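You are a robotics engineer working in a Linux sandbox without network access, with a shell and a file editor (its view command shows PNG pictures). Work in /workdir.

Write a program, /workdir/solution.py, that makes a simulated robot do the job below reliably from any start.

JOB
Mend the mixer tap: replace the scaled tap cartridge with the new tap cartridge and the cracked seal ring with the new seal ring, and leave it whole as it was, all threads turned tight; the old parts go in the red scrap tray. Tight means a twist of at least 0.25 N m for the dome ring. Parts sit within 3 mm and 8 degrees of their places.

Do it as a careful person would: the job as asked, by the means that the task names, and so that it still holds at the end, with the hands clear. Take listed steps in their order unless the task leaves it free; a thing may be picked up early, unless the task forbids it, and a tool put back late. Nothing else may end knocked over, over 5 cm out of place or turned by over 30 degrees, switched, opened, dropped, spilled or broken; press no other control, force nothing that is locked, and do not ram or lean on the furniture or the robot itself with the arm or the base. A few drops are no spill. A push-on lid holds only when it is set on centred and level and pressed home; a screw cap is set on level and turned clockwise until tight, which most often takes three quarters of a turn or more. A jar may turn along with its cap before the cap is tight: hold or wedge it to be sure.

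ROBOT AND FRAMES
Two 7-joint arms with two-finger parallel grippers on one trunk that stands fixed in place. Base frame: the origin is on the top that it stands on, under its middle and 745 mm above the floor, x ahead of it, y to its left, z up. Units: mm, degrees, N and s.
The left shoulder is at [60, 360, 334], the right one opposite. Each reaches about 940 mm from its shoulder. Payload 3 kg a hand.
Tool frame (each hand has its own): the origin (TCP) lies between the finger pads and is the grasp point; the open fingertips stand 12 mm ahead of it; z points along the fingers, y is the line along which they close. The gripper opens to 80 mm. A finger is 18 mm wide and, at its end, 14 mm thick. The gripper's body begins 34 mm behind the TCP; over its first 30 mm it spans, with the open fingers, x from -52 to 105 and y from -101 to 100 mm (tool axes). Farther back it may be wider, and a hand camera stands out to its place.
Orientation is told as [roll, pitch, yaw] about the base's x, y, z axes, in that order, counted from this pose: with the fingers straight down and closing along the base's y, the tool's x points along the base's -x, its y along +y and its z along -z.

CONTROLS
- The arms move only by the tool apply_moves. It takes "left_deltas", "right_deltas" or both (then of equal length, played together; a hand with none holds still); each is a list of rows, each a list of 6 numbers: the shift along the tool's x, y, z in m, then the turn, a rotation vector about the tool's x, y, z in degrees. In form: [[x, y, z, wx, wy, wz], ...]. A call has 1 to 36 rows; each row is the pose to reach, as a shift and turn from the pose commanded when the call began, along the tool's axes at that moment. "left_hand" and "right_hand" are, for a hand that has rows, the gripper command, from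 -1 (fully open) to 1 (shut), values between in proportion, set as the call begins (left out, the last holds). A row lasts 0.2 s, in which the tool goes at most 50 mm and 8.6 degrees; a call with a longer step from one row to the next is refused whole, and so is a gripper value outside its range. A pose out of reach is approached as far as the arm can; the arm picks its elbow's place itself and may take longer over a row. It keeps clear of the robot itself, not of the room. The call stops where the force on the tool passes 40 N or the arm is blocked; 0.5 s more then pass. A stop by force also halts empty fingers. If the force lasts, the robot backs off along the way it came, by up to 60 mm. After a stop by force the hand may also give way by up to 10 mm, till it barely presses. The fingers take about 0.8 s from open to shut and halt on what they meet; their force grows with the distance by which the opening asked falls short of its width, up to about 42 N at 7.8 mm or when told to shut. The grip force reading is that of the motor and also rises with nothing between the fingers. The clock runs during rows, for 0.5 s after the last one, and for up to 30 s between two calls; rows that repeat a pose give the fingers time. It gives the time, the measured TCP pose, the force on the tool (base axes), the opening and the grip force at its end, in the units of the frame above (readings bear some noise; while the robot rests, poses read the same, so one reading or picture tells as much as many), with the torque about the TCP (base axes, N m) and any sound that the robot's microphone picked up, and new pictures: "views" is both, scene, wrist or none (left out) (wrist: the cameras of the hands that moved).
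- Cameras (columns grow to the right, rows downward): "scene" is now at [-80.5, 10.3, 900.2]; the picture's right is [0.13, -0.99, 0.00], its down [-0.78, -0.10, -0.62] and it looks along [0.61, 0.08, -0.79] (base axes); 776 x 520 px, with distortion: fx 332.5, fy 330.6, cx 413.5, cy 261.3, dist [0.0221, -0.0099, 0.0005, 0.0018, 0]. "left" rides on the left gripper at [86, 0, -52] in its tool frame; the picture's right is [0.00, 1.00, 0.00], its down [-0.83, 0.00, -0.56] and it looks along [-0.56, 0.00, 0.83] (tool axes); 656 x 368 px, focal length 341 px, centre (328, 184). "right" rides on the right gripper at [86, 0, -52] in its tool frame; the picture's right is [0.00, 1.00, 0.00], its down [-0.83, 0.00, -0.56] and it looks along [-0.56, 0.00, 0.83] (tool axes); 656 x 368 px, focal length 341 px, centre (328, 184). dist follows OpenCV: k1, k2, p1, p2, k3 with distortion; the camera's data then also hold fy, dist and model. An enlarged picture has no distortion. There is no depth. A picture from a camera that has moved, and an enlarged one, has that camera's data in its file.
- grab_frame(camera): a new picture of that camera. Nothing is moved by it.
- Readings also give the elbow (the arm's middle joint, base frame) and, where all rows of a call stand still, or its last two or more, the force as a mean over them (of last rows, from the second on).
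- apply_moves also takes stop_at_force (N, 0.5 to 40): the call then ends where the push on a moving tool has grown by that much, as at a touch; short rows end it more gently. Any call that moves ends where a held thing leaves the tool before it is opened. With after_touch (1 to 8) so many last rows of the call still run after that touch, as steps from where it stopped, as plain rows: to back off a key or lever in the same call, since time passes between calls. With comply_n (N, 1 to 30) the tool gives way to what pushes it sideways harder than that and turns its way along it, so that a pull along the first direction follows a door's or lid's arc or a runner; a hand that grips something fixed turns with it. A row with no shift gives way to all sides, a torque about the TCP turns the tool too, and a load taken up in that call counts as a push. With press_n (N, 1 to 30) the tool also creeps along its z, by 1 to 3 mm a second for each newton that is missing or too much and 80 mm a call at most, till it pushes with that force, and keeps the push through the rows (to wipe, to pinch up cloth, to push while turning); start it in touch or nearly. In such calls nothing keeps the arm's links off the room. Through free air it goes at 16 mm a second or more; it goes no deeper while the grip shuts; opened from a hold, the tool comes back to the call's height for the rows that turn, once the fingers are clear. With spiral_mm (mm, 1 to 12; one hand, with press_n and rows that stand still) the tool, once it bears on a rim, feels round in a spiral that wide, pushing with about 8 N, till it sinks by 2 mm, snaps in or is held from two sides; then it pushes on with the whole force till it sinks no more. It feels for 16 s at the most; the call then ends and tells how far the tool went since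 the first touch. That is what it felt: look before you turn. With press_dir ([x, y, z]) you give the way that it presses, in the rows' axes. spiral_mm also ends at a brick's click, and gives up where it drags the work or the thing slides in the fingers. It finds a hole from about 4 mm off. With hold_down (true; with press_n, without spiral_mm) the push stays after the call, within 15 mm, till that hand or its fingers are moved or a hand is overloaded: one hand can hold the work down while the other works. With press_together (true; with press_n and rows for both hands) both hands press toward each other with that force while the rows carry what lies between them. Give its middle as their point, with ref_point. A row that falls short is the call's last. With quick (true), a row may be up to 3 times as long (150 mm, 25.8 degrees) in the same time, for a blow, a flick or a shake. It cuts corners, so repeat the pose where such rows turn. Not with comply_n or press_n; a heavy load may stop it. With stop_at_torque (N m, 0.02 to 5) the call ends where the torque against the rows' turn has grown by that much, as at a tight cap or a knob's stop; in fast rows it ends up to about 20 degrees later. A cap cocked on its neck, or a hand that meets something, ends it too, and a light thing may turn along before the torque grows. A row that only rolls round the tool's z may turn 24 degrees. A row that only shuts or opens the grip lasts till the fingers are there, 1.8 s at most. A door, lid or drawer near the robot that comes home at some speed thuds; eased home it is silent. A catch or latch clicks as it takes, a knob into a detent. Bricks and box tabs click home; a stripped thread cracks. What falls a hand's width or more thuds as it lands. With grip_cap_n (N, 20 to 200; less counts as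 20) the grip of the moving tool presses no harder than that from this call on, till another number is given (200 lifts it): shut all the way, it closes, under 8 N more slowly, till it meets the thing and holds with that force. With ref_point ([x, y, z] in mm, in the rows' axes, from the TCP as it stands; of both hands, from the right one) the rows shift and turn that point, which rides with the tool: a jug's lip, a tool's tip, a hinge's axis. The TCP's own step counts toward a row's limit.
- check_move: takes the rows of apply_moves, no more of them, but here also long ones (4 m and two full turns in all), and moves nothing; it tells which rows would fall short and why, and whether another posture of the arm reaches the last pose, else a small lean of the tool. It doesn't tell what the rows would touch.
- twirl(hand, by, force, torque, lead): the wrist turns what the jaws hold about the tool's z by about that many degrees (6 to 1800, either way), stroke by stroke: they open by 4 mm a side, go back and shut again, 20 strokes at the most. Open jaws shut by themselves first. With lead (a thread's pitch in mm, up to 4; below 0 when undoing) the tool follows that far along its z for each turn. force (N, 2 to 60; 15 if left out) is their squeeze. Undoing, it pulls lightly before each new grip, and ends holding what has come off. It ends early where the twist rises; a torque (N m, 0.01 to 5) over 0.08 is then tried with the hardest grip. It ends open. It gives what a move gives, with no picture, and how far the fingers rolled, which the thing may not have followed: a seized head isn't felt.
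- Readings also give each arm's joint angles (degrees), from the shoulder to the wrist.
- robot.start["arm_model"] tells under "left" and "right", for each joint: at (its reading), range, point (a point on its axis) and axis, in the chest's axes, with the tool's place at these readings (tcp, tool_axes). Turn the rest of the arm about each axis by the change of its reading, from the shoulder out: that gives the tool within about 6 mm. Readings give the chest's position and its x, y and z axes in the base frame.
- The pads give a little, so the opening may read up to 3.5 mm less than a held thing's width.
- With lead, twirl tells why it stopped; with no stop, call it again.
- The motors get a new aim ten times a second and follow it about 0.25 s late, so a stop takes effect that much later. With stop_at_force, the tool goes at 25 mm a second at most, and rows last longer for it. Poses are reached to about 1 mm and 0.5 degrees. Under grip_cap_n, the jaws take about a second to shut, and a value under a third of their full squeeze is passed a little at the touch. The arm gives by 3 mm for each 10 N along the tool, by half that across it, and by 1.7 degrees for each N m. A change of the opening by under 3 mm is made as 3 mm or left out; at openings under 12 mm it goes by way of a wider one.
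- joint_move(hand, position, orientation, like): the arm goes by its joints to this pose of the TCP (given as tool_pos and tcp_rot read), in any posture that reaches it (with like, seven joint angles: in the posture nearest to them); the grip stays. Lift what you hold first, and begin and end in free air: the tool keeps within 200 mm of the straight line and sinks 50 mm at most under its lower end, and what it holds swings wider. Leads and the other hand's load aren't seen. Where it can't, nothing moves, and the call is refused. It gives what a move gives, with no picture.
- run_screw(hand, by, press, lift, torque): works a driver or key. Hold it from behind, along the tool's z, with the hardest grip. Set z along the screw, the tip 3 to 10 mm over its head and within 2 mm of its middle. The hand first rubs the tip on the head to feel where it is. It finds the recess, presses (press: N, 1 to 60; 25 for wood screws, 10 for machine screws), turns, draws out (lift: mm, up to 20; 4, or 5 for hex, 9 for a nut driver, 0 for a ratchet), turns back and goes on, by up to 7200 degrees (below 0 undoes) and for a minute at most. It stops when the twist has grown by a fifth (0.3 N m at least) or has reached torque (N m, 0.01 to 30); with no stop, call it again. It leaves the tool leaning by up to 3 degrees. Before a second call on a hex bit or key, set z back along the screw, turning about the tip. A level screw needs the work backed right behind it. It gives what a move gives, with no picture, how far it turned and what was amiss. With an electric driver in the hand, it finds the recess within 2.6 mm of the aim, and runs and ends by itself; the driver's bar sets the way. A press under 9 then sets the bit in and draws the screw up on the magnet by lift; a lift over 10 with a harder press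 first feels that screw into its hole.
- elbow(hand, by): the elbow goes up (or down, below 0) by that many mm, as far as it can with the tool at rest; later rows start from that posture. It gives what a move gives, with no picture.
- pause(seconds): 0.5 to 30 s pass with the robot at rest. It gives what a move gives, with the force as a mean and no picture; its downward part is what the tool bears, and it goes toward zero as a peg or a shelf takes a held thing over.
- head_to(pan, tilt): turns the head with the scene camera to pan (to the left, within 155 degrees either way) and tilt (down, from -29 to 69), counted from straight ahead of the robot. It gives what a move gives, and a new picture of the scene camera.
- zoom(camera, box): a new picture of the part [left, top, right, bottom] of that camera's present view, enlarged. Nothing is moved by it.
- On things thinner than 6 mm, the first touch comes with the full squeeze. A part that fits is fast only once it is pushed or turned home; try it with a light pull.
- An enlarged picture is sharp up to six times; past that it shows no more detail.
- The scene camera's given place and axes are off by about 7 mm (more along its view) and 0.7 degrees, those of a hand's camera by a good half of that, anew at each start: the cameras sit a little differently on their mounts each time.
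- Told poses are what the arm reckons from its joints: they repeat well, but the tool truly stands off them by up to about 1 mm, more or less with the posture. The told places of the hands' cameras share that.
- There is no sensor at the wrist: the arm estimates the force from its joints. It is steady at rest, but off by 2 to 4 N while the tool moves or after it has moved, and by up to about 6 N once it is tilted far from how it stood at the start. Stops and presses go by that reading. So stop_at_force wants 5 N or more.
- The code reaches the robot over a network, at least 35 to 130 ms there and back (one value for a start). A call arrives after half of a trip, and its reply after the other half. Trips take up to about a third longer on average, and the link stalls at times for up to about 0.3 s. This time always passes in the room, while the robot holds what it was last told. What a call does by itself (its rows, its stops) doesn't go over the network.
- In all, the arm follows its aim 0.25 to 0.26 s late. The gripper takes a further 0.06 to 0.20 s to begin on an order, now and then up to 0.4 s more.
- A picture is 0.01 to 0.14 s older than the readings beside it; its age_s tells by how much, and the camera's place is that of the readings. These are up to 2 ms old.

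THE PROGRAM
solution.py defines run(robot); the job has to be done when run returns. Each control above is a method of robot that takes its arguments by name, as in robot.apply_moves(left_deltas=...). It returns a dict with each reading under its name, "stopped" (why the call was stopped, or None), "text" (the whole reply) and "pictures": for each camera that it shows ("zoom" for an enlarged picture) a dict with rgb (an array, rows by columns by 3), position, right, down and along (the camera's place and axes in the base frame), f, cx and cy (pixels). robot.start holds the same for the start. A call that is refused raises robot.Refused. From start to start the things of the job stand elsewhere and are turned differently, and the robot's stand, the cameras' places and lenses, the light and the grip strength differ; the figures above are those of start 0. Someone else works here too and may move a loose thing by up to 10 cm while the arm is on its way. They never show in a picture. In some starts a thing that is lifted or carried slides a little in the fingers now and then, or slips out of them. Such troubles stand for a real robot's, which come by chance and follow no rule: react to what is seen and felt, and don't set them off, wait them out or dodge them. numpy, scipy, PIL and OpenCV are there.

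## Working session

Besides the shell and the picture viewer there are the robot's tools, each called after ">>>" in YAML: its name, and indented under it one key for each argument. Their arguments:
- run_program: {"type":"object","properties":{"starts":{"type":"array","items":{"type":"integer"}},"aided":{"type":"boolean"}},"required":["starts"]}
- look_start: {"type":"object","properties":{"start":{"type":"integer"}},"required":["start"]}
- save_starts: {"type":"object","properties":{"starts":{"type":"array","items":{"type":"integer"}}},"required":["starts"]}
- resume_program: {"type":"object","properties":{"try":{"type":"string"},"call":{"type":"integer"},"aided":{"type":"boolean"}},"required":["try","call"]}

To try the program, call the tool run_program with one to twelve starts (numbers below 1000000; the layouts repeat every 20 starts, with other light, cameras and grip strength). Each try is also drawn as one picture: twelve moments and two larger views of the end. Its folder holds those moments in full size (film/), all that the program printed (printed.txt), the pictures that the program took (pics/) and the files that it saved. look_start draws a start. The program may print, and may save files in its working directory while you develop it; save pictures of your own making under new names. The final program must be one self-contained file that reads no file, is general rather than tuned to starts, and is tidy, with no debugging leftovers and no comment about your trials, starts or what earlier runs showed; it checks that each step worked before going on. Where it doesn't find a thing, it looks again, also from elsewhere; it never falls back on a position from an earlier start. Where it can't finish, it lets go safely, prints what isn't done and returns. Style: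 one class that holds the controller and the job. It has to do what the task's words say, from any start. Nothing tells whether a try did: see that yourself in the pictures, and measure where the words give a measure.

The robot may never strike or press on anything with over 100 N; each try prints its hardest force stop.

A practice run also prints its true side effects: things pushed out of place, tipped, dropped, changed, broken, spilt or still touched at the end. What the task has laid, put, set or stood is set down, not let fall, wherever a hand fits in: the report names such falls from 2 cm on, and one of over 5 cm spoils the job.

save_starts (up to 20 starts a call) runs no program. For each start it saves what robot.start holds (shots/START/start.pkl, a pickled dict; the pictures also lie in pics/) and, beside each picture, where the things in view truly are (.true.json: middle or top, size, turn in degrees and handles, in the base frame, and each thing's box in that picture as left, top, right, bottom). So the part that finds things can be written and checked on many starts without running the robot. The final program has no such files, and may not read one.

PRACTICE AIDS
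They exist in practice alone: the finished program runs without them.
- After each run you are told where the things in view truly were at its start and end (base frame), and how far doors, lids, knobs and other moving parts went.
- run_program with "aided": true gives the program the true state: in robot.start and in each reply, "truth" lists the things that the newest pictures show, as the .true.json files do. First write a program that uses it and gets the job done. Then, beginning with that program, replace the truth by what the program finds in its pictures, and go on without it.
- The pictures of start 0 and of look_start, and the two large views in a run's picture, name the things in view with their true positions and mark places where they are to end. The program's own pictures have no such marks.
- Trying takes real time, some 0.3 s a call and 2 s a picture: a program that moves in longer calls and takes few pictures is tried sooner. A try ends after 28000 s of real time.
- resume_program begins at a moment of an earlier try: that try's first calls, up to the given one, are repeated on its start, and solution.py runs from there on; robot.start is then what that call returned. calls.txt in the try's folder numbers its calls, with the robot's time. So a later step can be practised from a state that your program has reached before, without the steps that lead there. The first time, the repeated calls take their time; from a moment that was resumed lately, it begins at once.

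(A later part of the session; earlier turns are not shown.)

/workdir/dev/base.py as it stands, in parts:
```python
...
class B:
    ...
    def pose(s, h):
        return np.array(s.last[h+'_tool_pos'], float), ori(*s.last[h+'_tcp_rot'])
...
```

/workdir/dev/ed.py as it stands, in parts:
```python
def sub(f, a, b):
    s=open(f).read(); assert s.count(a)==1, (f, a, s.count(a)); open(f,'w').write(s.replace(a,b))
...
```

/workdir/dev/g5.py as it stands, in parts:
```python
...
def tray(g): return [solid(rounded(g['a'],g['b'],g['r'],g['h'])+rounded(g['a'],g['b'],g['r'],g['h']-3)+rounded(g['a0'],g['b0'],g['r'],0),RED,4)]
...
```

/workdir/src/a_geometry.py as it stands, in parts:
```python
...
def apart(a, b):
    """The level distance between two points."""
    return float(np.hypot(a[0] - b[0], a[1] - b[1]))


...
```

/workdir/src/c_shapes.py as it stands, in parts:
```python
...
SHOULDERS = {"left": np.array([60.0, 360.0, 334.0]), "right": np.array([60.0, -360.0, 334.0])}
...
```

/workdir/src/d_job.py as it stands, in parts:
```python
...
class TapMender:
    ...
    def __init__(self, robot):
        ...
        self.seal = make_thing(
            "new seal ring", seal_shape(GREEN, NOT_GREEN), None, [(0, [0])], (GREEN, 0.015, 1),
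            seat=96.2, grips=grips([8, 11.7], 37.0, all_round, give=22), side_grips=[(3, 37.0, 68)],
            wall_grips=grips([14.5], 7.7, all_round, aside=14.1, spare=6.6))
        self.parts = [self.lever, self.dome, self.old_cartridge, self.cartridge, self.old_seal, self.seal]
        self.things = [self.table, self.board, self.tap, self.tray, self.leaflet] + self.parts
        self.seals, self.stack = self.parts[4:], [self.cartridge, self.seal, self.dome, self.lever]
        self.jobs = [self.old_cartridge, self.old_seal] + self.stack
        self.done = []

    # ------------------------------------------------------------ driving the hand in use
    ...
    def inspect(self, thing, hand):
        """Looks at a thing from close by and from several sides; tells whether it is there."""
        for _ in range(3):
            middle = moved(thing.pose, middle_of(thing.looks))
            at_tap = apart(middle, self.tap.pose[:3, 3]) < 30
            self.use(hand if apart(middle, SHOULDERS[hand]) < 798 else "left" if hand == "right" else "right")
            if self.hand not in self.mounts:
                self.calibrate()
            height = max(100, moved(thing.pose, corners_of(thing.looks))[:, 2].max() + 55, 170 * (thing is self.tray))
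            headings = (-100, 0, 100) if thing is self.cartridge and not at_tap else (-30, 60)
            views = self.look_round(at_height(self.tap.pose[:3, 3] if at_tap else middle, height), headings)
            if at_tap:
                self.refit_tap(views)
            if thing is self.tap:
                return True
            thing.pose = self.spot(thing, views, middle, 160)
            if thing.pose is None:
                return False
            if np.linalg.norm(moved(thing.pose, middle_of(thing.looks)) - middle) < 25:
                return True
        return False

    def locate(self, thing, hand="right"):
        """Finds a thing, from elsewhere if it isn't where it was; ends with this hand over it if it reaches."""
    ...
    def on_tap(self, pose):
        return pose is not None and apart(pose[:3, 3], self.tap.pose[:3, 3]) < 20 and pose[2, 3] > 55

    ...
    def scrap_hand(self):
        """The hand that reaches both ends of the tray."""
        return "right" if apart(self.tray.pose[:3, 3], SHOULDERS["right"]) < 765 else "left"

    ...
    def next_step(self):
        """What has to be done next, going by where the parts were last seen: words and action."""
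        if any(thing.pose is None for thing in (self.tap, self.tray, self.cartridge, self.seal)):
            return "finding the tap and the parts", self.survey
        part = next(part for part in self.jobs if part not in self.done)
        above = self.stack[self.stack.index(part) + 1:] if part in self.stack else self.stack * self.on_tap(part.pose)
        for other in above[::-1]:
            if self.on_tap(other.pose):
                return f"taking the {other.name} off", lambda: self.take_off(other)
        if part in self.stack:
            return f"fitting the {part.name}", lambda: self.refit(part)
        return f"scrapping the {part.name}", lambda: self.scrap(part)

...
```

```bash
cd /workdir; cat src/c_shapes.py; cat dev/wrap.py; cat mk.sh; cat dev/ed.py; cat dev/off.py
```

```text
# ---------------------------------------------------------------- the things of the job
# Each is given in its own frame. The tap and its board share one: the origin lies on the table
# under the tap's axis, x runs along the board and the spout points along -y.

ANY, SHINY, WHITE, DARK = (0, 0, 0), (0.3, 0.3, 0.3), (0.5, 0.2, -0.1), (-0.1, -0.7, 0.6)
RED, GREEN, BLUE = (0.6, -0.4, -0.2), (-0.6, 0.7, -0.3), (-0.5, -0.2, 0.6)
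SAGE, WOOD, BRASS, NOT_GREEN = (-0.9, 0.6, 0.1), (0.5, 0.1, -0.6), (0.4, 0.3, -0.7), (0.6, -0.7, 0.3)
INK = (-0.3, -0.3, -0.3)
BOARD_TOP, TRAY_FLOOR, CARTRIDGE_SHOULDER = 12.0, 4.0, 32.2


def panel(corners, proud, tone, spacing):
    """A patch on the leaflet's sloping sheet; its corners are given along the sheet and up from its lower edge."""
    sheet = frame((0, -94, 2), 0, turn("x", 60.8))
    return solid(moved(sheet, [(x, up, z) for x, up in corners for z in (proud - 0.5, proud)]), tone, spacing)


BOARD = [box((-259.8, 259.8), (-139.8, 110), (11.9, 12), SAGE, 6)] + [
    box(np.multiply(xs, sx), np.multiply(ys, sy), (18.1, 18.6), WOOD, 2) for sx in (-1, 1) for sy in (-1, 1)
    for xs, ys in (((55.6, 62.7), (27.5, 52.7)), ((37.5, 56.5), (45.6, 52.7)))]
BOARD_BULK = [box((-260, 260), (-140, 110), (0, BOARD_TOP), None, 10), lathe([(16.3, 12), (16.3, 20)], centre=(205, 50))] + [
    box((37.5 * sx, 62.7 * sx), (27.5 * sy, 52.7 * sy), (12, 18)) for sx in (-1, 1) for sy in (-1, 1)]
TABLE = [box((-900, 900), (-900, 900), (-20, 0), None, 500)]
TAP = [box((-54.9, 54.9), (-44.9, 44.9), (12, 26.9), DARK), lathe([(27.15, 32), (27.15, 32.5)], SHINY),
       lathe([(23.5, 26.9), (23.5, 85)]), lathe([(21, 85), (21, 96)], BRASS),
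       bar(11, 13.5, (-20, 67), (-93.4, 73), ANY), lathe([(9, 48), (9, 62)], centre=(0, -84), sides=12)]
LEVER = [lathe([(22.8, 0), (22.8, 16), (20.1, 22)], ANY), bar(8.1, 6.2, (-19, 20.4), (-84.8, 30.7), ANY),
         lathe([(2.15, 24.2), (2.15, 24.7)], RED, (-4.04, -4.07), 16),
         lathe([(2.15, 24.2), (2.15, 24.7)], BLUE, (4.04, -4.07), 16)]
DOME = [lathe([(24.85, 0), (24.85, 16), (23.85, 19), (19.6, 22), (14.6, 24)], ANY),
        lathe([(12.75, 24), (12.75, 24.1)], ANY), lathe([(21.3, -0.1), (21.3, 0)], ANY)]
TRAY = [solid(slab(70.1, 50.1, 11.9, 24) + slab(70.1, 50.1, 11.9, 21) + slab(66.9, 48.5, 11.9, 0), RED, 4)]
TRAY_BULK = [box((-70, 70), (-50, 50), (0, TRAY_FLOOR))] + [
    box(xs, ys, (0, 24)) for sign in (-1, 1)
    for xs, ys in (((-70, 70), (45 * sign, 50 * sign)), ((65 * sign, 70 * sign), (-50, 50)))]
LEAFLET = [panel([(x, up) for x in (-210, 210) for up in (0, 301)], 0, ANY, 12),
           panel([(x, up) for x in (85, 165) for up in (51, 116)], 0.6, INK, 3),
           panel([(-80, 37), (-4, 15), (25, 52), (25, 62), (-9, 75), (-45, 86), (-58, 80)], 0.6, INK, 3)]
LEAFLET_BULK = [solid([(x, y, z) for x in (-210, 210) for y, z in ((-96, 0), (53, 265), (96, 265), (96, 0))], None, 8)]


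def cartridge_shape(body, neck, stem):
    return [lathe([(17.2, 0), (17.2, 32.2)], body), lathe([(12.05, 32.2), (12.05, 49), (11.05, 50)], neck),
            box((-3.95, 3.95), (-3.95, 3.95), (50, 67.6), stem, 1.5),
            box((-2.45, 2.45), (-20.15, -17), (23.1, 31.9), neck, 1)]


def seal_shape(ring, hole):
    return [lathe([(18.4, 0), (18.95, 0.6), (18.95, 5.1), (18.4, 5.7)], ring), lathe([(12.85, 5.7), (12.85, 5.75)], hole)]


def resting(solids, lean, yaws):
    """The poses in which a thing may rest on the level 0, leant like this."""
    lowest = (solids[0].corners @ lean.T)[:, 2].min()
    return [frame(-lowest * UP, yaw, lean) for yaw in yaws]


def make_thing(name, looks, bulk=None, leans=(), hue=(ANY, -1, 1), **facts):
    """leans pairs each lean about x in which the thing may rest with the yaws that are worth trying.

    hue is a tone with the least and the most tint of it that the thing shows.
    """
    rests = [pose for lean, yaws in leans for pose in resting(looks, turn("x", lean), yaws)]
    return SimpleNamespace(name=name, looks=looks, bulk=bulk or looks, rests=rests, hue=hue,
                           pose=None, score=0.0, **facts)


def grip_way(pose, width, cost=0.0, spare=13.0, give=3.5):
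    """A way to hold a thing: the tool's pose in its frame, the opening to come with, the widths when it is held."""
    return SimpleNamespace(pose=pose, opening=width + spare, widths=(width - give, width + 3), cost=cost)


def grips(heights, width, headings, aside=0.0, **options):
    """Ways to hold an upright thing from above, the best first."""
    return [grip_way(tool_pose(0, 0, height, heading) @ frame((0, aside, 0)), width, 150.0 * rank, **options)
            for rank, height in enumerate(heights) for heading in headings]


# ---------------------------------------------------------------- the arms

DOWN = np.diag([-1.0, 1.0, -1.0])
SHOULDERS = {"left": np.array([60.0, 360.0, 334.0]), "right": np.array([60.0, -360.0, 334.0])}
UPPER_ARM, FOREARM, WRIST_OFFSET, WRIST_BACK = 327.0, 393.0, 88.0, 207.0
PALM = [box((-32, 32), (-102, 102), (-100, -34), None, 8), box((-54, 0), (-18, 18), (-100, -34), None, 8),
        box((30, 108), (-25, 25), (-80, -34), None, 8), lathe([(60, -270), (60, -100)], sides=8)]
SLEEVE = [lathe([(70, -60), (70, FOREARM)], sides=8)]


@lru_cache(maxsize=None)
def finger_shape(opening):
    return [box((-10, 10), (side * opening / 2, side * (opening / 2 + thickness)), zs, None, 4)
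            for side in (-1, 1) for thickness, zs in ((15, (-10, 10)), (27, (-34, -10)))]


def tool_pose(x, y, z, heading, roll=0.0, pitch=0.0):
    """Heading 0 has the fingers closing along y and the camera toward -x; pitch raises the camera."""
    return frame((x, y, z), heading, Rotation.from_rotvec([roll, pitch, 0], degrees=True).as_matrix() @ DOWN)


def middle_heading(hand, point):
    """The heading that has the wrist in the middle of its range."""
    return bearing(point - SHOULDERS[hand]) + (45 if hand == "right" else -45)


def posture(hand, pose):
    """The six values of tool_pose, with the heading counted as the wrist has to turn."""
    attitude, middle = pose[:3, :3] @ DOWN, middle_heading(hand, pose[:3, 3])
    heading = middle + wrapped(2 * bearing(Rotation.from_matrix(attitude).as_quat()[:1:-1]) - middle)
    lean = Rotation.from_matrix(turn("z", -heading) @ attitude).as_rotvec(degrees=True)
    return np.r_[pose[:3, 3], heading, lean[:2]]


def between(hand, start, goal, step):
    """Tool poses from start to goal, no further apart than step and than the wrist may turn in a row."""
    here, there = posture(hand, start), posture(hand, goal)
    count = int(max(np.linalg.norm((there - here)[:3]) / step, np.linalg.norm((there - here)[3:]) / 7.5)) + 1
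    return [tool_pose(*values) for values in np.linspace(here, there, count + 1)[1:]]


def row_to(start, goal):
    step = np.linalg.inv(start) @ goal
    return np.r_[step[:3, 3] / 1000, Rotation.from_matrix(step[:3, :3]).as_rotvec(degrees=True)].tolist()


def after_row(start, row, share=1.0):
    return start @ nudged(np.eye(4), share * np.multiply(row, [1000, 1000, 1000, 1, 1, 1]))


def forearm_pose(hand, tool):
    """Where the forearm lies, from the wrist along its z to the elbow, with the elbow up."""
    wrist = moved(tool, -WRIST_BACK * UP)
    toward = SHOULDERS[hand] + 250 * UP - wrist
    toward -= tool[:3, 2] * (toward @ tool[:3, 2])
    wrist += WRIST_OFFSET * toward / np.linalg.norm(toward)
    line = SHOULDERS[hand] - wrist
    span = np.linalg.norm(line)
    bend = np.arccos(np.clip((FOREARM ** 2 + span ** 2 - UPPER_ARM ** 2) / (2 * FOREARM * span), -1, 1))
    return frame(wrist, bearing(line), turn("y", np.degrees(np.arccos(line[2] / span) - bend)))


# ================================================================ DEV LOGGING (never part of the final program)
import pickle, time, traceback, sys
_LOG = open('dev.txt', 'w'); _EV = []; _T = {}; _PIC = [0]
_NAMES = {'lever': 'tap lever', 'dome ring': 'dome ring', 'old cartridge': 'scaled tap cartridge', 'new cartridge': 'tap cartridge',
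          'old seal ring': 'cracked seal ring', 'new seal ring': 'seal ring', 'scrap tray': 'scrap tray', 'tap': 'tap body', 'leaflet': 'mixer tap leaflet', 'board': 'mixer tap board'}
_MID = {'lever': (0, -32.6, 16), 'dome ring': (0, 0, 12), 'old cartridge': (0, -1.5, 34), 'new cartridge': (0, -1.5, 34), 'old seal ring': (0, 0, 3), 'new seal ring': (0, 0, 3),
        'scrap tray': (0, 0, 12.5), 'tap': (0, -26.7, 54), 'leaflet': (0, 0, 133), 'board': (0, -15, 11)}
def _log(*a): print(*a, file=_LOG, flush=True)
def _r(x, n=1): return np.round(np.asarray(x, float), n).tolist()
def _cmp(thing, pose):
    if pose is None: return 'None'
    t = _T.get(_NAMES.get(thing.name)); s = f"p {_r(pose[:3, 3])} yaw {bearing(pose[:3, 0]):.1f} tilt {tilt(pose):.1f}"
    if t and 'centre' in t: s += f" | err {_r(moved(pose, _MID[thing.name]) - t['centre'])} true yaw {t['yaw']} tilt {t['tilt']}"
    return s
class _Spy:
    def __init__(s, robot): s._r = robot; s.start = robot.start; s.Refused = robot.Refused; s.n = 0; s._note(robot.start)
    def _note(s, o):
        for t in o.get('truth') or []: _T[t['name']] = t
    def __getattr__(s, name):
        def f(**k):
            o = getattr(s._r, name)(**k); s.n += 1; s._note(o)
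            if name == 'apply_moves':
                h = 'left' if 'left_deltas' in k else 'right'; rows = k[h + '_deltas']
                _log(f"    {s.n} t{o['clock']} {h[0]} n{len(rows)} d{_r(np.array(rows[-1]) * [1000, 1000, 1000, 1, 1, 1])}", {a: b for a, b in k.items() if 'deltas' not in a} or '',
                     '->', o[h + '_tool_pos'], o[h + '_tcp_rot'], 'F', o[h + '_wrist_force'], 'T', o[h + '_ft_torque'][2], 'w', o[h + '_grip_width'], 'g', o[h + '_grip_force'],
                     'HEARD ' + str(o['heard']) if o.get('heard') else '', 'STOP ' + o['stopped'][:110] if o['stopped'] else '')
            elif name in ('grab_frame', 'zoom'): _PIC[0] = s.n; _log(f"    {s.n} picture")
            elif name == 'check_move': _log(f"    {s.n} check", o['text'][:100])
            return o
        return f
def _wrap(name, after=None):
    inner = getattr(TapMender, name)
    def f(self, *a, **k):
        t0 = time.process_time()
        if after is None: _log(f"# {name}", *[x.name for x in a if hasattr(x, 'name')], f"(call {self.robot.n} t{self.reading['clock']})")
        try: out = inner(self, *a, **k)
        except RuntimeError as e: _log(f"  !! {name}: {e}"); raise
        if after: _log(f"  {name} [{time.process_time() - t0:.1f}s]", after(self, out, *a))
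        return out
    setattr(TapMender, name, f)
def _keep(self, kind, thing, views, pose):
    _EV.append(dict(kind=kind, name=thing.name, pose=pose, views=[dict(n=v.n, pose=v.pose.copy(), tool=v.tool, w=v.w) for v in views if hasattr(v, 'n')],
                    world={t.name: t.pose for t in self.things}, truth=dict(_T), hand=self.hand))
_look = TapMender.look
def _l(self):
    v = _look(self); v.n = _PIC[0]; v.tool = self.tool(); v.w = float(self.read('grip_width')); self._view = v; return v
TapMender.look = _l
def _spot(self, pose, thing, views, *a):
    _keep(self, 'spot', thing, views, pose)
    return f"{thing.name}: {_cmp(thing, pose)} like {[round(float(likeness(thing.looks, pose, [v])), 2) for v in views] if pose is not None else ''}" + (f' tint {tint(thing.looks, pose, views, thing.hue[0]):.2f}' if pose is not None and any(thing.hue[0]) else '')
_cg = TapMender.check_grip
def _cg2(self):
    self._old = self.in_hand; return _cg(self)
TapMender.check_grip = _cg2
def _grip(self, ok):
    p, o = self.in_hand, self._old; _keep(self, 'grip', self.held, [self._view], o)
    return f"{self.held.name}: {ok} diff {_r(p[:3, 3] - o[:3, 3])} rot {_r(Rotation.from_matrix(p[:3, :3] @ o[:3, :3].T).as_rotvec(degrees=True))} like {likeness(self.held.looks, p, [self._view]):.2f} {_cmp(self.held, self.tool() @ p)}"
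_wrap('spot', _spot); _wrap('check_grip', _grip)
_wrap('refit_tap', lambda s, o, v: f"{_cmp(s.tap, s.tap.pose)} like {likeness(TAP, s.tap.pose, v):.2f}")
_wrap('calibrate', lambda s, o: f"{_cmp(s.tap, s.tap.pose)} like {likeness(s.board.looks, s.tap.pose, o):.2f} mount {_r(s.mounts[s.hand][:3, 3])}")
_wrap('choose', lambda s, o, *a: _r(posture(s.hand, o[0])))
_wrap('confirm', lambda s, o, t: (_keep(s, 'confirm', t, [s._view], t.pose), f"{t.name} {_cmp(t, t.pose)} like {likeness(t.looks, t.pose, [s._view]):.2f}")[1])
for _n in ('survey', 'take_off', 'scrap', 'fit_cartridge', 'fit_seal', 'fit_dome', 'fit_lever', 'free_hand', 'put_down', 'pick_up', 'tighten', 'insert', 'refit'): _wrap(_n)
def run(robot):
    try: TapMender(_Spy(robot)).run()
    except Exception: _log(traceback.format_exc()); print(traceback.format_exc()[-600:])
    pickle.dump(_EV, open('events.pkl', 'wb'))
#!/bin/bash
cd /workdir
if [ "$1" = final ]; then cat src/*.py > solution.py; else cat src/*.py dev/wrap.py "$@" > solution.py; fi
python3 -c "
import ast;ast.parse(open('solution.py').read())
exec(open('solution.py').read().replace(\"open('dev.txt', 'w')\",'None'))"
def sub(f, a, b):
    s=open(f).read(); assert s.count(a)==1, (f, a, s.count(a)); open(f,'w').write(s.replace(a,b))
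A='/workdir/src/a_geometry.py'; B='/workdir/src/b_vision.py'; C='/workdir/src/c_shapes.py'; D='/workdir/src/d_job.py'; W='/workdir/dev/wrap.py'
"""offline replay of logged looks"""
import pickle, json, time
exec(open("/workdir/dev/lib.py").read())
exec(src('abcd'))
_NAMES = {'lever': 'tap lever', 'dome ring': 'dome ring', 'old cartridge': 'scaled tap cartridge', 'new cartridge': 'tap cartridge',
          'old seal ring': 'cracked seal ring', 'new seal ring': 'seal ring', 'scrap tray': 'scrap tray', 'tap': 'tap body', 'leaflet': 'mixer tap leaflet', 'board': 'mixer tap board'}
_MID = {'lever': (0, -32.6, 16), 'dome ring': (0, 0, 12), 'old cartridge': (0, -1.5, 34), 'new cartridge': (0, -1.5, 34), 'old seal ring': (0, 0, 3), 'new seal ring': (0, 0, 3),
        'scrap tray': (0, 0, 12.5), 'tap': (0, -26.7, 54), 'leaflet': (0, 0, 133), 'board': (0, -15, 11)}
class Rb:
    start = {}; Refused = KeyError
    def check_move(s, **k): return {'text': 'ok'}
def events(run): return pickle.load(open(f'/workdir/runs/{run}/events.pkl', 'rb'))
def picture(run, n):
    calls = [int(l.split()[0]) for l in open(f'/workdir/runs/{run}/dev.txt') if l.endswith(' picture\n')]
    files = sorted((f for f in glob.glob(f'/workdir/runs/{run}/pics/*.png') if '/000_' not in f), key=lambda f: int(f.split('/')[-1].split('_')[0]))
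    f = files[calls.index(n)]
    P = json.load(open(f[:-4] + '.json')); P = {k: np.array(v) if isinstance(v, list) else v for k, v in P.items()}
    P['rgb'] = cv2.imread(f)[..., ::-1].copy(); return P
def setup(run, e):
    m = TapMender(Rb()); m.hand = e['hand']
    for t in m.things: t.pose = e['world'][t.name]
    views = []
    for v in e['views']:
        P = picture(run, v['n']); w = make_view(P); w.pose = v['pose'].copy(); w.fingers = [(finger_shape(round(v['w'])), v['tool'])]; w.raw = P['rgb']; w.tool = v['tool']; views.append(w)
    thing = [t for t in m.things if t.name == e['name']][0]
    return m, thing, views
def err(e, pose):
    t = e['truth'].get(_NAMES[e['name']])
    return None if pose is None or not t else np.round(moved(pose, _MID[e['name']]) - t['centre'], 1)
RUNS = lambda n: sorted((r.split('/')[-1] for r in glob.glob(f'/workdir/runs/{n}_start*')), key=lambda r: int(r.split('start')[1]))
```

```bash
cd /workdir; sed -n 274,286p src/d_job.py; cd dev; python3 - <<'E'
from ed import *
sub(D, '''        if any(thing.pose is None for thing in (self.tap, self.tray, self.cartridge, self.seal)):
            return "finding the tap and the parts", self.survey
        part = next(part for part in self.jobs if part not in self.done)
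        above = self.stack[self.stack.index(part) + 1:] if part in self.stack else self.stack * self.on_tap(part.pose)
''', '''        if not self.surveyed:
            return "finding the tap and the parts", self.survey
        part = next(part for part in self.jobs if part not in self.done)
        above = self.stack[self.stack.index(part) + 1:] if part in self.stack else []
        if part not in self.stack and self.on_tap(part.pose):
            above = self.stack
''')
sub(D, "        self.done = []\n", "        self.surveyed, self.done = False, []\n")
sub(D, '''            if thing.pose is None:
                self.locate(thing)

    def take_off''', '''            if thing.pose is None:
                self.locate(thing)
        self.surveyed = True

    def take_off''')
sub(D, '''        return "right" if apart(self.tray.pose[:3, 3], SHOULDERS["right"]) < 765 else "left"''',
'''        far = self.tray.pose is not None and apart(self.tray.pose[:3, 3], SHOULDERS["right"]) > 765
        return "left" if far else "right"''')
E
cd ..; ./mk.sh
```

```text
            self.mounts.pop(self.hand)
            raise RuntimeError("the tap is not where it was")
        self.tap.pose = pose

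    def inspect(self, thing, hand):
        """Looks at a thing from close by and from several sides; tells whether it is there."""
        for _ in range(3):
            middle = moved(thing.pose, middle_of(thing.looks))
            at_tap = apart(middle, self.tap.pose[:3, 3]) < 30
            self.use(hand if apart(middle, SHOULDERS[hand]) < 798 else "left" if hand == "right" else "right")
            if self.hand not in self.mounts:
                self.calibrate()
            height = max(100, moved(thing.pose, corners_of(thing.looks))[:, 2].max() + 55, 170 * (thing is self.tray))
```

>>> run_program:
  starts: [0]
  aided: true

```text
start 0: the program ran to its end; ended at 533 s after 330 calls; force stops 1, the hardest at 40 N; side effects: none; picture: runs/041_start0/film.png
truly, at the start (base frame, mm): tap cartridge middle [479.0, 140.0, 46.0], turned -72.0 degrees; seal ring middle [612.0, 202.0, 23.0], turned 45.0 degrees; dome ring middle [502.0, 21.0, 98.0], turned 45.0 degrees; tap lever middle [525.0, -2.0, 131.0], turned 45.0 degrees; red scrap tray top [674.0, 90.0, 16.0], turned 45.0 degrees; tap body middle [521.0, 2.0, 54.0], turned 45.0 degrees; mixer tap board middle [513.0, 11.0, 11.0], turned 45.0 degrees; scrap tray middle [674.0, 90.0, 25.0], turned 45.0 degrees; mixer tap leaflet middle [270.0, 176.0, 133.0], turned 44.0 degrees; blue pyjama top middle [421.0, 582.0, 39.0], its own corners (two of the hem, then the upper outer ends) [[609.0, 566.0, 2.0], [404.0, 769.0, 2.0], [387.0, 647.0, 47.0], [481.0, 546.0, 47.0]], the middle of its top edge [491.0, 654.0, 47.0], 43% lying open
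truly, at the end (base frame, mm): tap cartridge middle [503.0, 19.0, 98.0], turned 44.0 degrees; seal ring middle [502.0, 20.0, 99.0], turned 30.0 degrees; dome ring middle [501.0, 21.0, 98.0], turned -174.0 degrees; tap lever middle [524.0, -2.0, 131.0], turned 45.0 degrees; scaled tap cartridge middle [647.0, 60.0, 50.0], turned 46.0 degrees; cracked seal ring middle [700.0, 116.0, 19.0], turned 151.0 degrees; red scrap tray top [673.0, 90.0, 16.0], turned 45.0 degrees; blue pyjama top middle [421.0, 582.0, 39.0], its own corners (two of the hem, then the upper outer ends) [[609.0, 566.0, 2.0], [404.0, 769.0, 2.0], [387.0, 647.0, 47.0], [481.0, 546.0, 47.0]], the middle of its top edge [491.0, 654.0, 47.0], 43% lying open
Trouble in fitting the new cartridge: the new cartridge slipped out of the fingers
The tap is mended.
```

```bash
cd /workdir; grep -v '^    ' runs/041_start0/dev.txt | cut -c1-200
```

```text
# survey (call 0 t0.0)
  calibrate [1.0s] p [500.9, 20.1, 0.0] yaw 45.5 tilt 0.0 | err [-1.0, -0.6, -0.0] true yaw 45.0 tilt 0 like 0.65 mount [-0.5, 1.4, -3.3]
  spot [3.7s] leaflet: p [268.9, 173.2, 1.3] yaw 44.5 tilt 0.0 | err [-1.1, -2.8, 1.3] true yaw 44.0 tilt 0 like [0.57, 0.0, 0.8, 0.64, 0.46]
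  spot [1.2s] scrap tray: p [672.1, 90.0, 11.4] yaw 45.5 tilt 0.0 | err [-1.9, 0.0, -1.1] true yaw 45.0 tilt 0 like [0.48, 0.81, 0.86, 0.77, 0.0]
  spot [4.0s] new cartridge: p [478.0, 139.4, 12.3] yaw -71.6 tilt 0.0 | err [-2.4, -1.0, 0.3] true yaw -72.0 tilt 0 like [0.65, 0.0, 0.77, 0.76, 0.74] tint 0.08
  spot [0.8s] new seal ring: p [608.9, 201.5, 19.7] yaw -0.1 tilt 0.0 | err [-3.1, -0.5, -0.3] true yaw 45.0 tilt 0 like [0.51, 0.47, 0.59, 0.56, 0.0] tint 0.11
# take_off lever (call 18 t26.5)
  refit_tap [0.1s] p [501.0, 20.2, 0.0] yaw 45.6 tilt 0.0 | err [-1.0, -0.5, -0.0] true yaw 45.0 tilt 0 like 0.58
  spot [0.1s] lever: p [501.2, 20.2, 115.5] yaw 45.3 tilt 0.0 | err [-0.6, -0.7, 0.5] true yaw 45.0 tilt 0 like [0.76, 0.67]
# pick_up lever (call 22 t43.4)
  choose [0.0s] [501.2, 20.2, 130.0, 135.3, 0.0, 0.0]
  confirm [0.0s] lever p [501.4, 20.0, 115.5] yaw 45.1 tilt 0.0 | err [-0.6, -1.0, 0.5] true yaw 45.0 tilt 0 like 0.71
# put_down (call 29 t53.0)
  choose [0.0s] [403.0, -94.0, 26.9, 105.0, 0.0, 0.0]
  check_grip [0.2s] lever: True diff [0.0, 0.0, 0.0] rot [0.0, 0.0, 0.0] like 0.40 p [403.4, -94.2, 89.6] yaw 15.1 tilt 0.1 | err [-0.1, -0.8, 0.6] true yaw 15.0 tilt 0
  spot [0.1s] lever: p [402.4, -94.3, 12.6] yaw 15.6 tilt 0.0 | err [-0.8, -0.7, 0.6] true yaw 15.0 tilt 0 like [0.63, 0.66]
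# take_off dome ring (call 39 t69.9)
  refit_tap [0.1s] p [500.6, 19.9, 0.0] yaw 45.7 tilt 0.0 | err [-0.3, -0.8, -0.0] true yaw 45.0 tilt 0 like 0.54
  spot [0.1s] dome ring: p [500.8, 19.8, 86.5] yaw 45.7 tilt 0.0 | err [-1.2, -1.2, 0.5] true yaw 45.0 tilt 0 like [0.69, 0.69]
# pick_up dome ring (call 43 t75.2)
  choose [0.1s] [500.8, 19.8, 101.0, -29.3, 0.0, 0.0]
  confirm [0.0s] dome ring p [500.8, 19.7, 86.5] yaw 45.7 tilt 0.0 | err [-1.2, -1.3, 0.5] true yaw 45.0 tilt 0 like 0.67
# put_down (call 81 t140.8)
  choose [0.1s] [359.6, -9.5, 26.5, 150.0, 0.0, 0.0]
  check_grip [0.2s] dome ring: True diff [0.0, 0.0, 0.0] rot [0.0, 0.0, 0.0] like 0.15 p [358.6, -9.5, 90.4] yaw -134.7 tilt 0.0 | err [-1.4, -0.5, 1.4] true yaw 106.0 tilt 0
  spot [0.1s] dome ring: p [360.6, -10.6, 12.3] yaw -135.3 tilt 0.0 | err [-0.4, -0.6, 0.3] true yaw 105.0 tilt 0 like [0.59, 0.71]
# scrap old cartridge (call 91 t156.9)
  spot [0.1s] scrap tray: p [672.5, 88.4, 12.1] yaw 45.5 tilt 0.0 | err [-1.5, -1.6, -0.4] true yaw 45.0 tilt 0 like [0.87, 0.84]
  refit_tap [0.1s] p [500.2, 19.5, 0.0] yaw 45.6 tilt 0.0 | err [-0.7, -1.2, -0.0] true yaw 45.0 tilt 0 like 0.57
  spot [0.1s] old cartridge: p [500.4, 19.4, 63.7] yaw 44.9 tilt 0.0 | err [-0.5, -0.6, -0.3] true yaw 45.0 tilt 0 like [0.55, 0.58] tint 0.00
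# pick_up old cartridge (call 99 t168.1)
  choose [0.0s] [500.4, 19.4, 127.2, 134.9, 0.0, 0.0]
  confirm [0.0s] old cartridge p [500.4, 19.5, 63.7] yaw 44.9 tilt 0.0 | err [-0.6, -0.6, -0.3] true yaw 45.0 tilt 0 like 0.37
# put_down scrap tray (call 106 t179.0)
  choose [0.0s] [644.8, 60.9, 79.9, 135.5, 0.0, 0.0]
  confirm [0.0s] scrap tray p [672.0, 89.0, 12.1] yaw 45.6 tilt 0.0 | err [-2.0, -1.0, -0.4] true yaw 45.0 tilt 0 like 0.79
  check_grip [0.2s] old cartridge: True diff [0.0, 0.0, 0.0] rot [0.0, 0.0, 0.0] like 0.35 p [645.1, 60.7, 46.3] yaw 45.1 tilt 0.1 | err [0.1, -0.4, -0.7] true yaw 45.0 tilt 0
  spot [0.1s] old cartridge: p [645.3, 59.8, 16.4] yaw 47.0 tilt 0.0 | err [-0.6, -1.2, 0.4] true yaw 46.0 tilt 0 like [0.57, 0.55] tint -0.18
# scrap old seal ring (call 117 t192.8)
  spot [0.1s] scrap tray: p [672.5, 88.4, 12.1] yaw 45.5 tilt 0.0 | err [-1.5, -1.6, -0.4] true yaw 45.0 tilt 0 like [0.88, 0.82]
  spot [0.1s] old seal ring: p [645.5, 59.6, 47.9] yaw 45.6 tilt 0.0 | err [-0.5, -1.4, -0.1] true yaw 46.0 tilt 0 like [0.64, 0.66] tint -0.08
# pick_up old seal ring (call 125 t201.5)
  choose [0.1s] [645.5, 59.6, 55.9, 120.6, 0.0, 0.0]
  confirm [0.0s] old seal ring p [645.4, 59.9, 47.9] yaw 45.6 tilt 0.0 | err [-0.6, -1.1, -0.1] true yaw 46.0 tilt 0 like 0.64
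# put_down scrap tray (call 132 t215.4)
  choose [0.2s] [700.2, 116.6, 29.6, 225.5, 0.0, 0.0]
  confirm [0.0s] scrap tray p [672.6, 88.4, 12.1] yaw 45.6 tilt 0.0 | err [-1.4, -1.6, -0.4] true yaw 45.0 tilt 0 like 0.58
  spot [0.1s] old seal ring: p [699.1, 115.8, 16.2] yaw 150.8 tilt 0.0 | err [-0.9, -1.2, 0.2] true yaw 151.0 tilt 0 like [0.76, 0.77] tint -0.09
# refit new cartridge (call 142 t234.5)
# fit_cartridge (call 142 t234.5)
  refit_tap [0.1s] p [500.0, 19.2, 0.0] yaw 45.6 tilt 0.0 | err [-0.9, -1.5, -0.0] true yaw 45.0 tilt 0 like 0.54
  spot [1.1s] new cartridge: p [479.2, 139.4, 12.3] yaw -70.4 tilt 0.0 | err [-0.2, -1.1, 0.3] true yaw -71.0 tilt 0 like [0.71, 0.73, 0.86] tint 0.07
# pick_up new cartridge (call 152 t250.2)
  choose [0.0s] [479.2, 139.4, 75.8, 19.6, 0.0, 0.0]
  confirm [0.0s] new cartridge p [479.2, 139.2, 12.3] yaw -70.4 tilt 0.0 | err [-0.2, -1.3, 0.3] true yaw -71.0 tilt 0 like 0.73
  !! fit_cartridge: the new cartridge slipped out of the fingers
  !! refit: the new cartridge slipped out of the fingers
# free_hand (call 160 t261.9)
# refit new cartridge (call 162 t264.1)
# fit_cartridge (call 162 t264.1)
  refit_tap [0.1s] p [500.3, 19.5, 0.0] yaw 45.5 tilt 0.0 | err [-0.7, -1.2, -0.0] true yaw 45.0 tilt 0 like 0.56
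  spot [2.7s] new cartridge: p [479.7, 138.6, 12.6] yaw -72.8 tilt 0.0 | err [-0.8, -0.9, 0.6] true yaw -73.0 tilt 0 like [0.83, 0.77, 0.81] tint 0.08
  spot [1.1s] new cartridge: p [479.9, 138.6, 12.4] yaw -72.6 tilt 0.0 | err [-0.5, -0.8, 0.4] true yaw -73.0 tilt 0 like [0.84, 0.69, 0.79] tint 0.07
# pick_up new cartridge (call 179 t291.2)
  choose [0.0s] [479.9, 138.6, 75.9, 17.4, 0.0, 0.0]
  confirm [0.0s] new cartridge p [479.9, 138.5, 12.4] yaw -72.6 tilt 0.0 | err [-0.5, -1.0, 0.4] true yaw -73.0 tilt 0 like 0.81
# insert (call 188 t311.1)
  check_grip [0.2s] new cartridge: True diff [-2.3, 0.1, 0.4] rot [1.3, -1.4, 0.0] like 0.45 p [498.9, 21.1, 105.3] yaw 45.3 tilt 1.7 | err [-1.2, 0.0, -0.8] true yaw 45.0 tilt 0
  refit_tap [0.1s] p [500.3, 19.7, 0.0] yaw 45.6 tilt 0.0 | err [-0.7, -1.0, -0.0] true yaw 45.0 tilt 0 like 0.58
  spot [0.1s] new cartridge: p [500.4, 19.1, 64.3] yaw 46.1 tilt 0.0 | err [-0.5, -0.9, 0.3] true yaw 45.0 tilt 0 like [0.77, 0.76] tint -0.03
# refit new seal ring (call 198 t325.6)
# fit_seal (call 198 t325.6)
  refit_tap [0.1s] p [500.3, 19.6, 0.0] yaw 45.5 tilt 0.0 | err [-0.7, -1.1, -0.0] true yaw 45.0 tilt 0 like 0.58
  spot [0.1s] new cartridge: p [500.4, 19.0, 64.3] yaw 46.0 tilt 0.0 | err [-0.5, -1.1, 0.3] true yaw 45.0 tilt 0 like [0.78, 0.79] tint -0.03
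  spot [0.1s] new seal ring: p [610.4, 200.6, 20.6] yaw -0.1 tilt 0.0 | err [-0.6, -0.4, 0.6] true yaw 45.0 tilt 0 like [0.63, 0.69] tint 0.12
# pick_up new seal ring (call 206 t335.6)
  choose [0.0s] [600.4, 190.6, 35.1, 134.9, 0.0, 0.0]
  confirm [0.0s] new seal ring p [610.6, 200.5, 20.6] yaw -0.1 tilt 0.0 | err [-0.4, -0.5, 0.6] true yaw 45.0 tilt 0 like 0.60
# put_down (call 213 t346.2)
  choose [0.0s] [515.7, 154.7, 26.4, 120.0, 0.0, 0.0]
  spot [0.1s] new seal ring: p [527.0, 161.7, 12.6] yaw -15.1 tilt 0.0 | err [-1.0, -1.3, 0.6] true yaw 30.0 tilt 0 like [0.68, 0.73] tint 0.12
# pick_up new seal ring (call 222 t362.3)
  choose [0.1s] [527.0, 161.7, 24.3, 134.9, 0.0, 0.0]
  confirm [0.0s] new seal ring p [527.1, 161.5, 12.6] yaw -15.1 tilt 0.0 | err [-0.9, -1.5, 0.6] true yaw 30.0 tilt 0 like 0.70
  check_grip [0.2s] new seal ring: True diff [0.4, 0.2, 3.4] rot [0.5, 11.0, 0.2] like 0.13 p [500.9, 18.4, 141.1] yaw -14.2 tilt 10.8 | err [-0.5, -1.2, -3.0] true yaw 31.0 tilt 0
# insert (call 233 t381.0)
  check_grip [0.1s] new seal ring: True diff [-2.0, 0.1, -1.8] rot [0.3, -12.7, -0.0] like 0.53 p [498.9, 20.2, 122.9] yaw -13.9 tilt 12.9 | err [-1.6, -0.3, -0.1] true yaw 31.0 tilt 11
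  refit_tap [0.1s] p [500.0, 19.5, 0.0] yaw 45.5 tilt 0.0 | err [-0.9, -1.2, -0.0] true yaw 45.0 tilt 0 like 0.54
  spot [0.1s] new seal ring: p [501.0, 18.9, 96.4] yaw -14.6 tilt 0.0 | err [-1.0, -1.1, 0.4] true yaw 30.0 tilt 0 like [0.57, 0.57] tint 0.11
# refit dome ring (call 244 t394.9)
# fit_dome (call 244 t394.9)
  refit_tap [0.1s] p [500.1, 19.6, 0.0] yaw 45.5 tilt 0.0 | err [-0.8, -1.2, -0.0] true yaw 45.0 tilt 0 like 0.55
  spot [0.1s] new seal ring: p [501.1, 19.0, 96.3] yaw -14.7 tilt 0.0 | err [-0.9, -1.0, 0.3] true yaw 30.0 tilt 0 like [0.55, 0.57] tint 0.11
  spot [0.1s] dome ring: p [360.6, -10.5, 12.2] yaw -135.4 tilt 0.0 | err [-0.4, -0.5, 0.2] true yaw 105.0 tilt 0 like [0.61, 0.68]
# pick_up dome ring (call 252 t403.8)
  choose [0.0s] [360.6, -10.5, 26.7, 134.6, 0.0, 0.0]
  confirm [0.0s] dome ring p [360.8, -10.7, 12.2] yaw -135.4 tilt 0.0 | err [-0.2, -0.7, 0.2] true yaw 105.0 tilt 0 like 0.65
# insert (call 260 t419.0)
  check_grip [0.2s] dome ring: True diff [0.0, 0.0, 0.0] rot [0.0, 0.0, 0.0] like 0.30 p [500.6, 19.6, 139.5] yaw -64.4 tilt 0.3 | err [-0.3, -0.4, -0.5] true yaw -180.0 tilt 0
# tighten (call 265 t427.2)
  choose [0.1s] [500.8, 19.9, 105.1, 175.6, 0.0, -0.2]
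  confirm [0.0s] dome ring p [500.5, 19.5, 90.6] yaw -64.4 tilt 0.2 | err [-0.5, -1.5, -0.4] true yaw -180.0 tilt 0 like 0.65
  refit_tap [0.0s] p [500.1, 19.3, 0.0] yaw 45.6 tilt 0.0 | err [-0.9, -1.4, -0.0] true yaw 45.0 tilt 0 like 0.53
  spot [0.1s] dome ring: p [500.4, 19.4, 86.7] yaw 45.7 tilt 0.0 | err [-0.6, -1.6, 0.7] true yaw -174.0 tilt 0 like [0.69, 0.66]
# refit lever (call 302 t489.8)
# fit_lever (call 302 t489.8)
  refit_tap [0.1s] p [500.1, 19.7, 0.0] yaw 45.6 tilt 0.0 | err [-0.9, -1.0, -0.0] true yaw 45.0 tilt 0 like 0.56
  spot [0.1s] new cartridge: p [500.7, 19.5, 64.2] yaw 44.1 tilt 0.0 | err [-1.3, -0.6, 0.2] true yaw 44.0 tilt 0 like [0.69, 0.71] tint 0.00
  spot [0.1s] lever: p [402.1, -94.6, 12.3] yaw 15.6 tilt 0.0 | err [-1.2, -1.0, 0.3] true yaw 15.0 tilt 0 like [0.65, 0.63]
# pick_up lever (call 310 t499.1)
  choose [0.0s] [402.1, -94.6, 26.8, 105.6, 0.0, 0.0]
  confirm [0.0s] lever p [402.1, -94.6, 12.3] yaw 15.5 tilt 0.0 | err [-1.2, -1.0, 0.3] true yaw 15.0 tilt 0 like 0.64
# insert (call 318 t512.9)
  check_grip [0.2s] lever: True diff [0.0, 0.0, 0.0] rot [0.0, 0.0, 0.0] like 0.44 p [500.3, 19.4, 140.4] yaw 44.2 tilt 0.2 | err [-0.9, -1.0, 0.2] true yaw 45.0 tilt 0
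  refit_tap [0.1s] p [500.1, 19.6, 0.0] yaw 45.6 tilt 0.0 | err [-0.8, -1.1, -0.0] true yaw 45.0 tilt 0 like 0.55
  spot [0.1s] lever: p [500.3, 19.6, 115.5] yaw 45.1 tilt 0.0 | err [-0.5, -1.4, 0.5] true yaw 45.0 tilt 0 like [0.68, 0.77]
```

>>> run_program:
  starts: [1,3,4,5,6]
  aided: true

```text
start 1: the program ran to its end; ended at 603 s after 383 calls; force stops 1, the hardest at 42 N; side effects: none; picture: runs/042_start1/film.png
truly, at the start (base frame, mm): tap cartridge middle [568.0, 112.0, 46.0], turned -11.0 degrees; seal ring middle [612.0, 202.0, 23.0], turned 45.0 degrees; dome ring middle [502.0, 21.0, 98.0], turned 45.0 degrees; tap lever middle [525.0, -2.0, 131.0], turned 45.0 degrees; red scrap tray top [674.0, 90.0, 16.0], turned 45.0 degrees; tap body middle [521.0, 2.0, 54.0], turned 45.0 degrees; mixer tap board middle [513.0, 11.0, 11.0], turned 45.0 degrees; scrap tray middle [674.0, 90.0, 25.0], turned 45.0 degrees; mixer tap leaflet middle [263.0, 151.0, 133.0], turned 54.0 degrees
truly, at the end (base frame, mm): tap cartridge middle [503.0, 20.0, 98.0], turned 45.0 degrees; seal ring middle [502.0, 21.0, 99.0], turned 30.0 degrees; dome ring middle [502.0, 21.0, 98.0], turned -175.0 degrees; tap lever middle [525.0, -2.0, 131.0], turned 45.0 degrees; scaled tap cartridge middle [647.0, 61.0, 50.0], turned 45.0 degrees; cracked seal ring middle [701.0, 118.0, 19.0], turned 148.0 degrees; red scrap tray top [674.0, 90.0, 16.0], turned 45.0 degrees; blue pyjama top middle [421.0, 582.0, 39.0], its own corners (two of the hem, then the upper outer ends) [[609.0, 566.0, 2.0], [404.0, 769.0, 2.0], [387.0, 647.0, 47.0], [481.0, 546.0, 47.0]], the middle of its top edge [491.0, 654.0, 47.0], 43% lying open
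Trouble in taking the dome ring off: the dome ring slipped out of the fingers
Trouble in scrapping the old cartridge: the old cartridge slipped out of the fingers
Trouble in scrapping the old cartridge: the fingers met something at the old cartridge
The tap is mended.

start 3: the program ran to its end; ended at 816 s after 520 calls; force stops 2, the hardest at 40 N; side effects: none; picture: runs/042_start3/film.png
truly, at the start (base frame, mm): tap cartridge middle [547.0, 214.0, 46.0], turned -131.0 degrees; seal ring middle [612.0, 202.0, 23.0], turned 45.0 degrees; dome ring middle [502.0, 21.0, 98.0], turned 45.0 degrees; tap lever middle [525.0, -2.0, 131.0], turned 45.0 degrees; red scrap tray top [672.0, 130.0, 16.0], turned -129.0 degrees; tap body middle [521.0, 2.0, 54.0], turned 45.0 degrees; mixer tap board middle [513.0, 11.0, 11.0], turned 45.0 degrees; scrap tray middle [672.0, 130.0, 25.0], turned -129.0 degrees; mixer tap leaflet middle [260.0, 151.0, 133.0], turned 49.0 degrees; blue pyjama top middle [421.0, 582.0, 39.0], its own corners (two of the hem, then the upper outer ends) [[609.0, 566.0, 2.0], [404.0, 769.0, 2.0], [387.0, 647.0, 47.0], [481.0, 546.0, 47.0]], the middle of its top edge [491.0, 654.0, 47.0], 43% lying open
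truly, at the end (base frame, mm): tap cartridge middle [503.0, 19.0, 98.0], turned 45.0 degrees; seal ring middle [503.0, 20.0, 99.0], turned 104.0 degrees; dome ring middle [502.0, 21.0, 98.0], turned -176.0 degrees; tap lever middle [525.0, -2.0, 131.0], turned 46.0 degrees; scaled tap cartridge middle [648.0, 99.0, 50.0], turned 51.0 degrees; cracked seal ring middle [696.0, 159.0, 19.0], turned -54.0 degrees; red scrap tray top [672.0, 130.0, 16.0], turned -129.0 degrees; blue pyjama top middle [421.0, 582.0, 39.0], its own corners (two of the hem, then the upper outer ends) [[609.0, 566.0, 2.0], [404.0, 769.0, 2.0], [387.0, 647.0, 47.0], [481.0, 546.0, 47.0]], the middle of its top edge [491.0, 654.0, 47.0], 43% lying open
Trouble in fitting the new seal ring: the new seal ring doesn't go to its seat
Trouble in freeing the hand: the new seal ring slipped out of the fingers
Trouble in fitting the new seal ring: the new seal ring doesn't go to its seat
Trouble in fitting the new seal ring: the new seal ring doesn't go to its seat
Trouble in fitting the new seal ring: the new seal ring doesn't go to its seat
The tap is mended.

start 4: the program ran to its end; ended at 503 s after 306 calls; force stops 1, the hardest at 42 N; side effects: none; picture: runs/042_start4/film.png
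truly, at the start (base frame, mm): tap cartridge middle [484.0, 123.0, 46.0], turned 74.0 degrees; seal ring middle [541.0, 202.0, 23.0], turned 45.0 degrees; dome ring middle [431.0, 21.0, 98.0], turned 45.0 degrees; tap lever middle [454.0, -2.0, 131.0], turned 45.0 degrees; red scrap tray top [603.0, 90.0, 16.0], turned 45.0 degrees; tap body middle [450.0, 2.0, 54.0], turned 45.0 degrees; mixer tap leaflet middle [237.0, 170.0, 133.0], turned 42.0 degrees; scrap tray middle [603.0, 90.0, 25.0], turned 45.0 degrees; mixer tap board middle [442.0, 11.0, 11.0], turned 45.0 degrees; blue pyjama top middle [350.0, 582.0, 39.0], its own corners (two of the hem, then the upper outer ends) [[538.0, 566.0, 2.0], [334.0, 769.0, 2.0], [316.0, 647.0, 47.0], [410.0, 546.0, 47.0]], the middle of its top edge [420.0, 654.0, 47.0], 43% lying open
truly, at the end (base frame, mm): tap cartridge middle [431.0, 21.0, 98.0], turned 43.0 degrees; seal ring middle [431.0, 22.0, 99.0], turned 31.0 degrees; dome ring middle [430.0, 22.0, 98.0], turned 152.0 degrees; tap lever middle [453.0, -2.0, 131.0], turned 44.0 degrees; scaled tap cartridge middle [576.0, 62.0, 50.0], turned 45.0 degrees; cracked seal ring middle [629.0, 118.0, 19.0], turned 135.0 degrees; red scrap tray top [603.0, 90.0, 16.0], turned 45.0 degrees; blue pyjama top middle [350.0, 582.0, 39.0], its own corners (two of the hem, then the upper outer ends) [[538.0, 566.0, 2.0], [334.0, 769.0, 2.0], [316.0, 647.0, 47.0], [410.0, 546.0, 47.0]], the middle of its top edge [420.0, 654.0, 47.0], 43% lying open
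The tap is mended.

start 5: the program ran to its end; ended at 548 s after 339 calls; force stops 1, the hardest at 42 N; side effects: none; picture: runs/042_start5/film.png
truly, at the start (base frame, mm): tap cartridge middle [454.0, 109.0, 46.0], turned 180.0 degrees; seal ring middle [612.0, 202.0, 23.0], turned 45.0 degrees; dome ring middle [502.0, 21.0, 98.0], turned 45.0 degrees; tap lever middle [525.0, -2.0, 131.0], turned 45.0 degrees; red scrap tray top [674.0, 90.0, 16.0], turned 45.0 degrees; tap body middle [521.0, 2.0, 54.0], turned 45.0 degrees; scrap tray middle [674.0, 90.0, 25.0], turned 45.0 degrees; mixer tap board middle [513.0, 11.0, 11.0], turned 45.0 degrees
truly, at the end (base frame, mm): tap cartridge middle [504.0, 21.0, 98.0], turned 46.0 degrees; seal ring middle [503.0, 21.0, 99.0], turned 30.0 degrees; dome ring middle [502.0, 22.0, 98.0], turned -168.0 degrees; tap lever middle [525.0, -1.0, 131.0], turned 45.0 degrees; scaled tap cartridge middle [648.0, 62.0, 50.0], turned 46.0 degrees; cracked seal ring middle [702.0, 119.0, 19.0], turned 151.0 degrees; red scrap tray top [674.0, 90.0, 16.0], turned 45.0 degrees; blue pyjama top middle [421.0, 582.0, 39.0], its own corners (two of the hem, then the upper outer ends) [[609.0, 566.0, 2.0], [404.0, 769.0, 2.0], [387.0, 647.0, 47.0], [481.0, 546.0, 47.0]], the middle of its top edge [491.0, 654.0, 47.0], 43% lying open
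The tap is mended.

start 6: the program ran to its end; ended at 540 s after 337 calls; force stops 1, the hardest at 40 N; side effects: none; picture: runs/042_start6/film.png
truly, at the start (base frame, mm): tap cartridge middle [382.0, 113.0, 46.0], turned -174.0 degrees; seal ring middle [541.0, 202.0, 23.0], turned 45.0 degrees; dome ring middle [431.0, 21.0, 98.0], turned 45.0 degrees; tap lever middle [454.0, -2.0, 131.0], turned 45.0 degrees; red scrap tray top [603.0, 90.0, 16.0], turned 45.0 degrees; mixer tap leaflet middle [232.0, 204.0, 133.0], turned 39.0 degrees; blue pyjama top middle [350.0, 582.0, 39.0], its own corners (two of the hem, then the upper outer ends) [[538.0, 566.0, 2.0], [334.0, 769.0, 2.0], [316.0, 647.0, 47.0], [410.0, 546.0, 47.0]], the middle of its top edge [420.0, 654.0, 47.0], 43% lying open; tap body middle [450.0, 2.0, 54.0], turned 45.0 degrees; scrap tray middle [603.0, 90.0, 25.0], turned 45.0 degrees; mixer tap board middle [442.0, 11.0, 11.0], turned 45.0 degrees
truly, at the end (base frame, mm): tap cartridge middle [434.0, 21.0, 98.0], turned 46.0 degrees; seal ring middle [433.0, 22.0, 99.0], turned 16.0 degrees; dome ring middle [432.0, 22.0, 98.0], turned -170.0 degrees; tap lever middle [455.0, -2.0, 131.0], turned 44.0 degrees; scaled tap cartridge middle [578.0, 62.0, 50.0], turned 45.0 degrees; cracked seal ring middle [632.0, 118.0, 19.0], turned 151.0 degrees; red scrap tray top [604.0, 90.0, 16.0], turned 45.0 degrees; blue pyjama top middle [350.0, 582.0, 39.0], its own corners (two of the hem, then the upper outer ends) [[538.0, 566.0, 2.0], [334.0, 769.0, 2.0], [316.0, 647.0, 47.0], [410.0, 546.0, 47.0]], the middle of its top edge [420.0, 654.0, 47.0], 43% lying open
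Trouble in taking the lever off: the lever slipped out of the fingers
The tap is mended.
```

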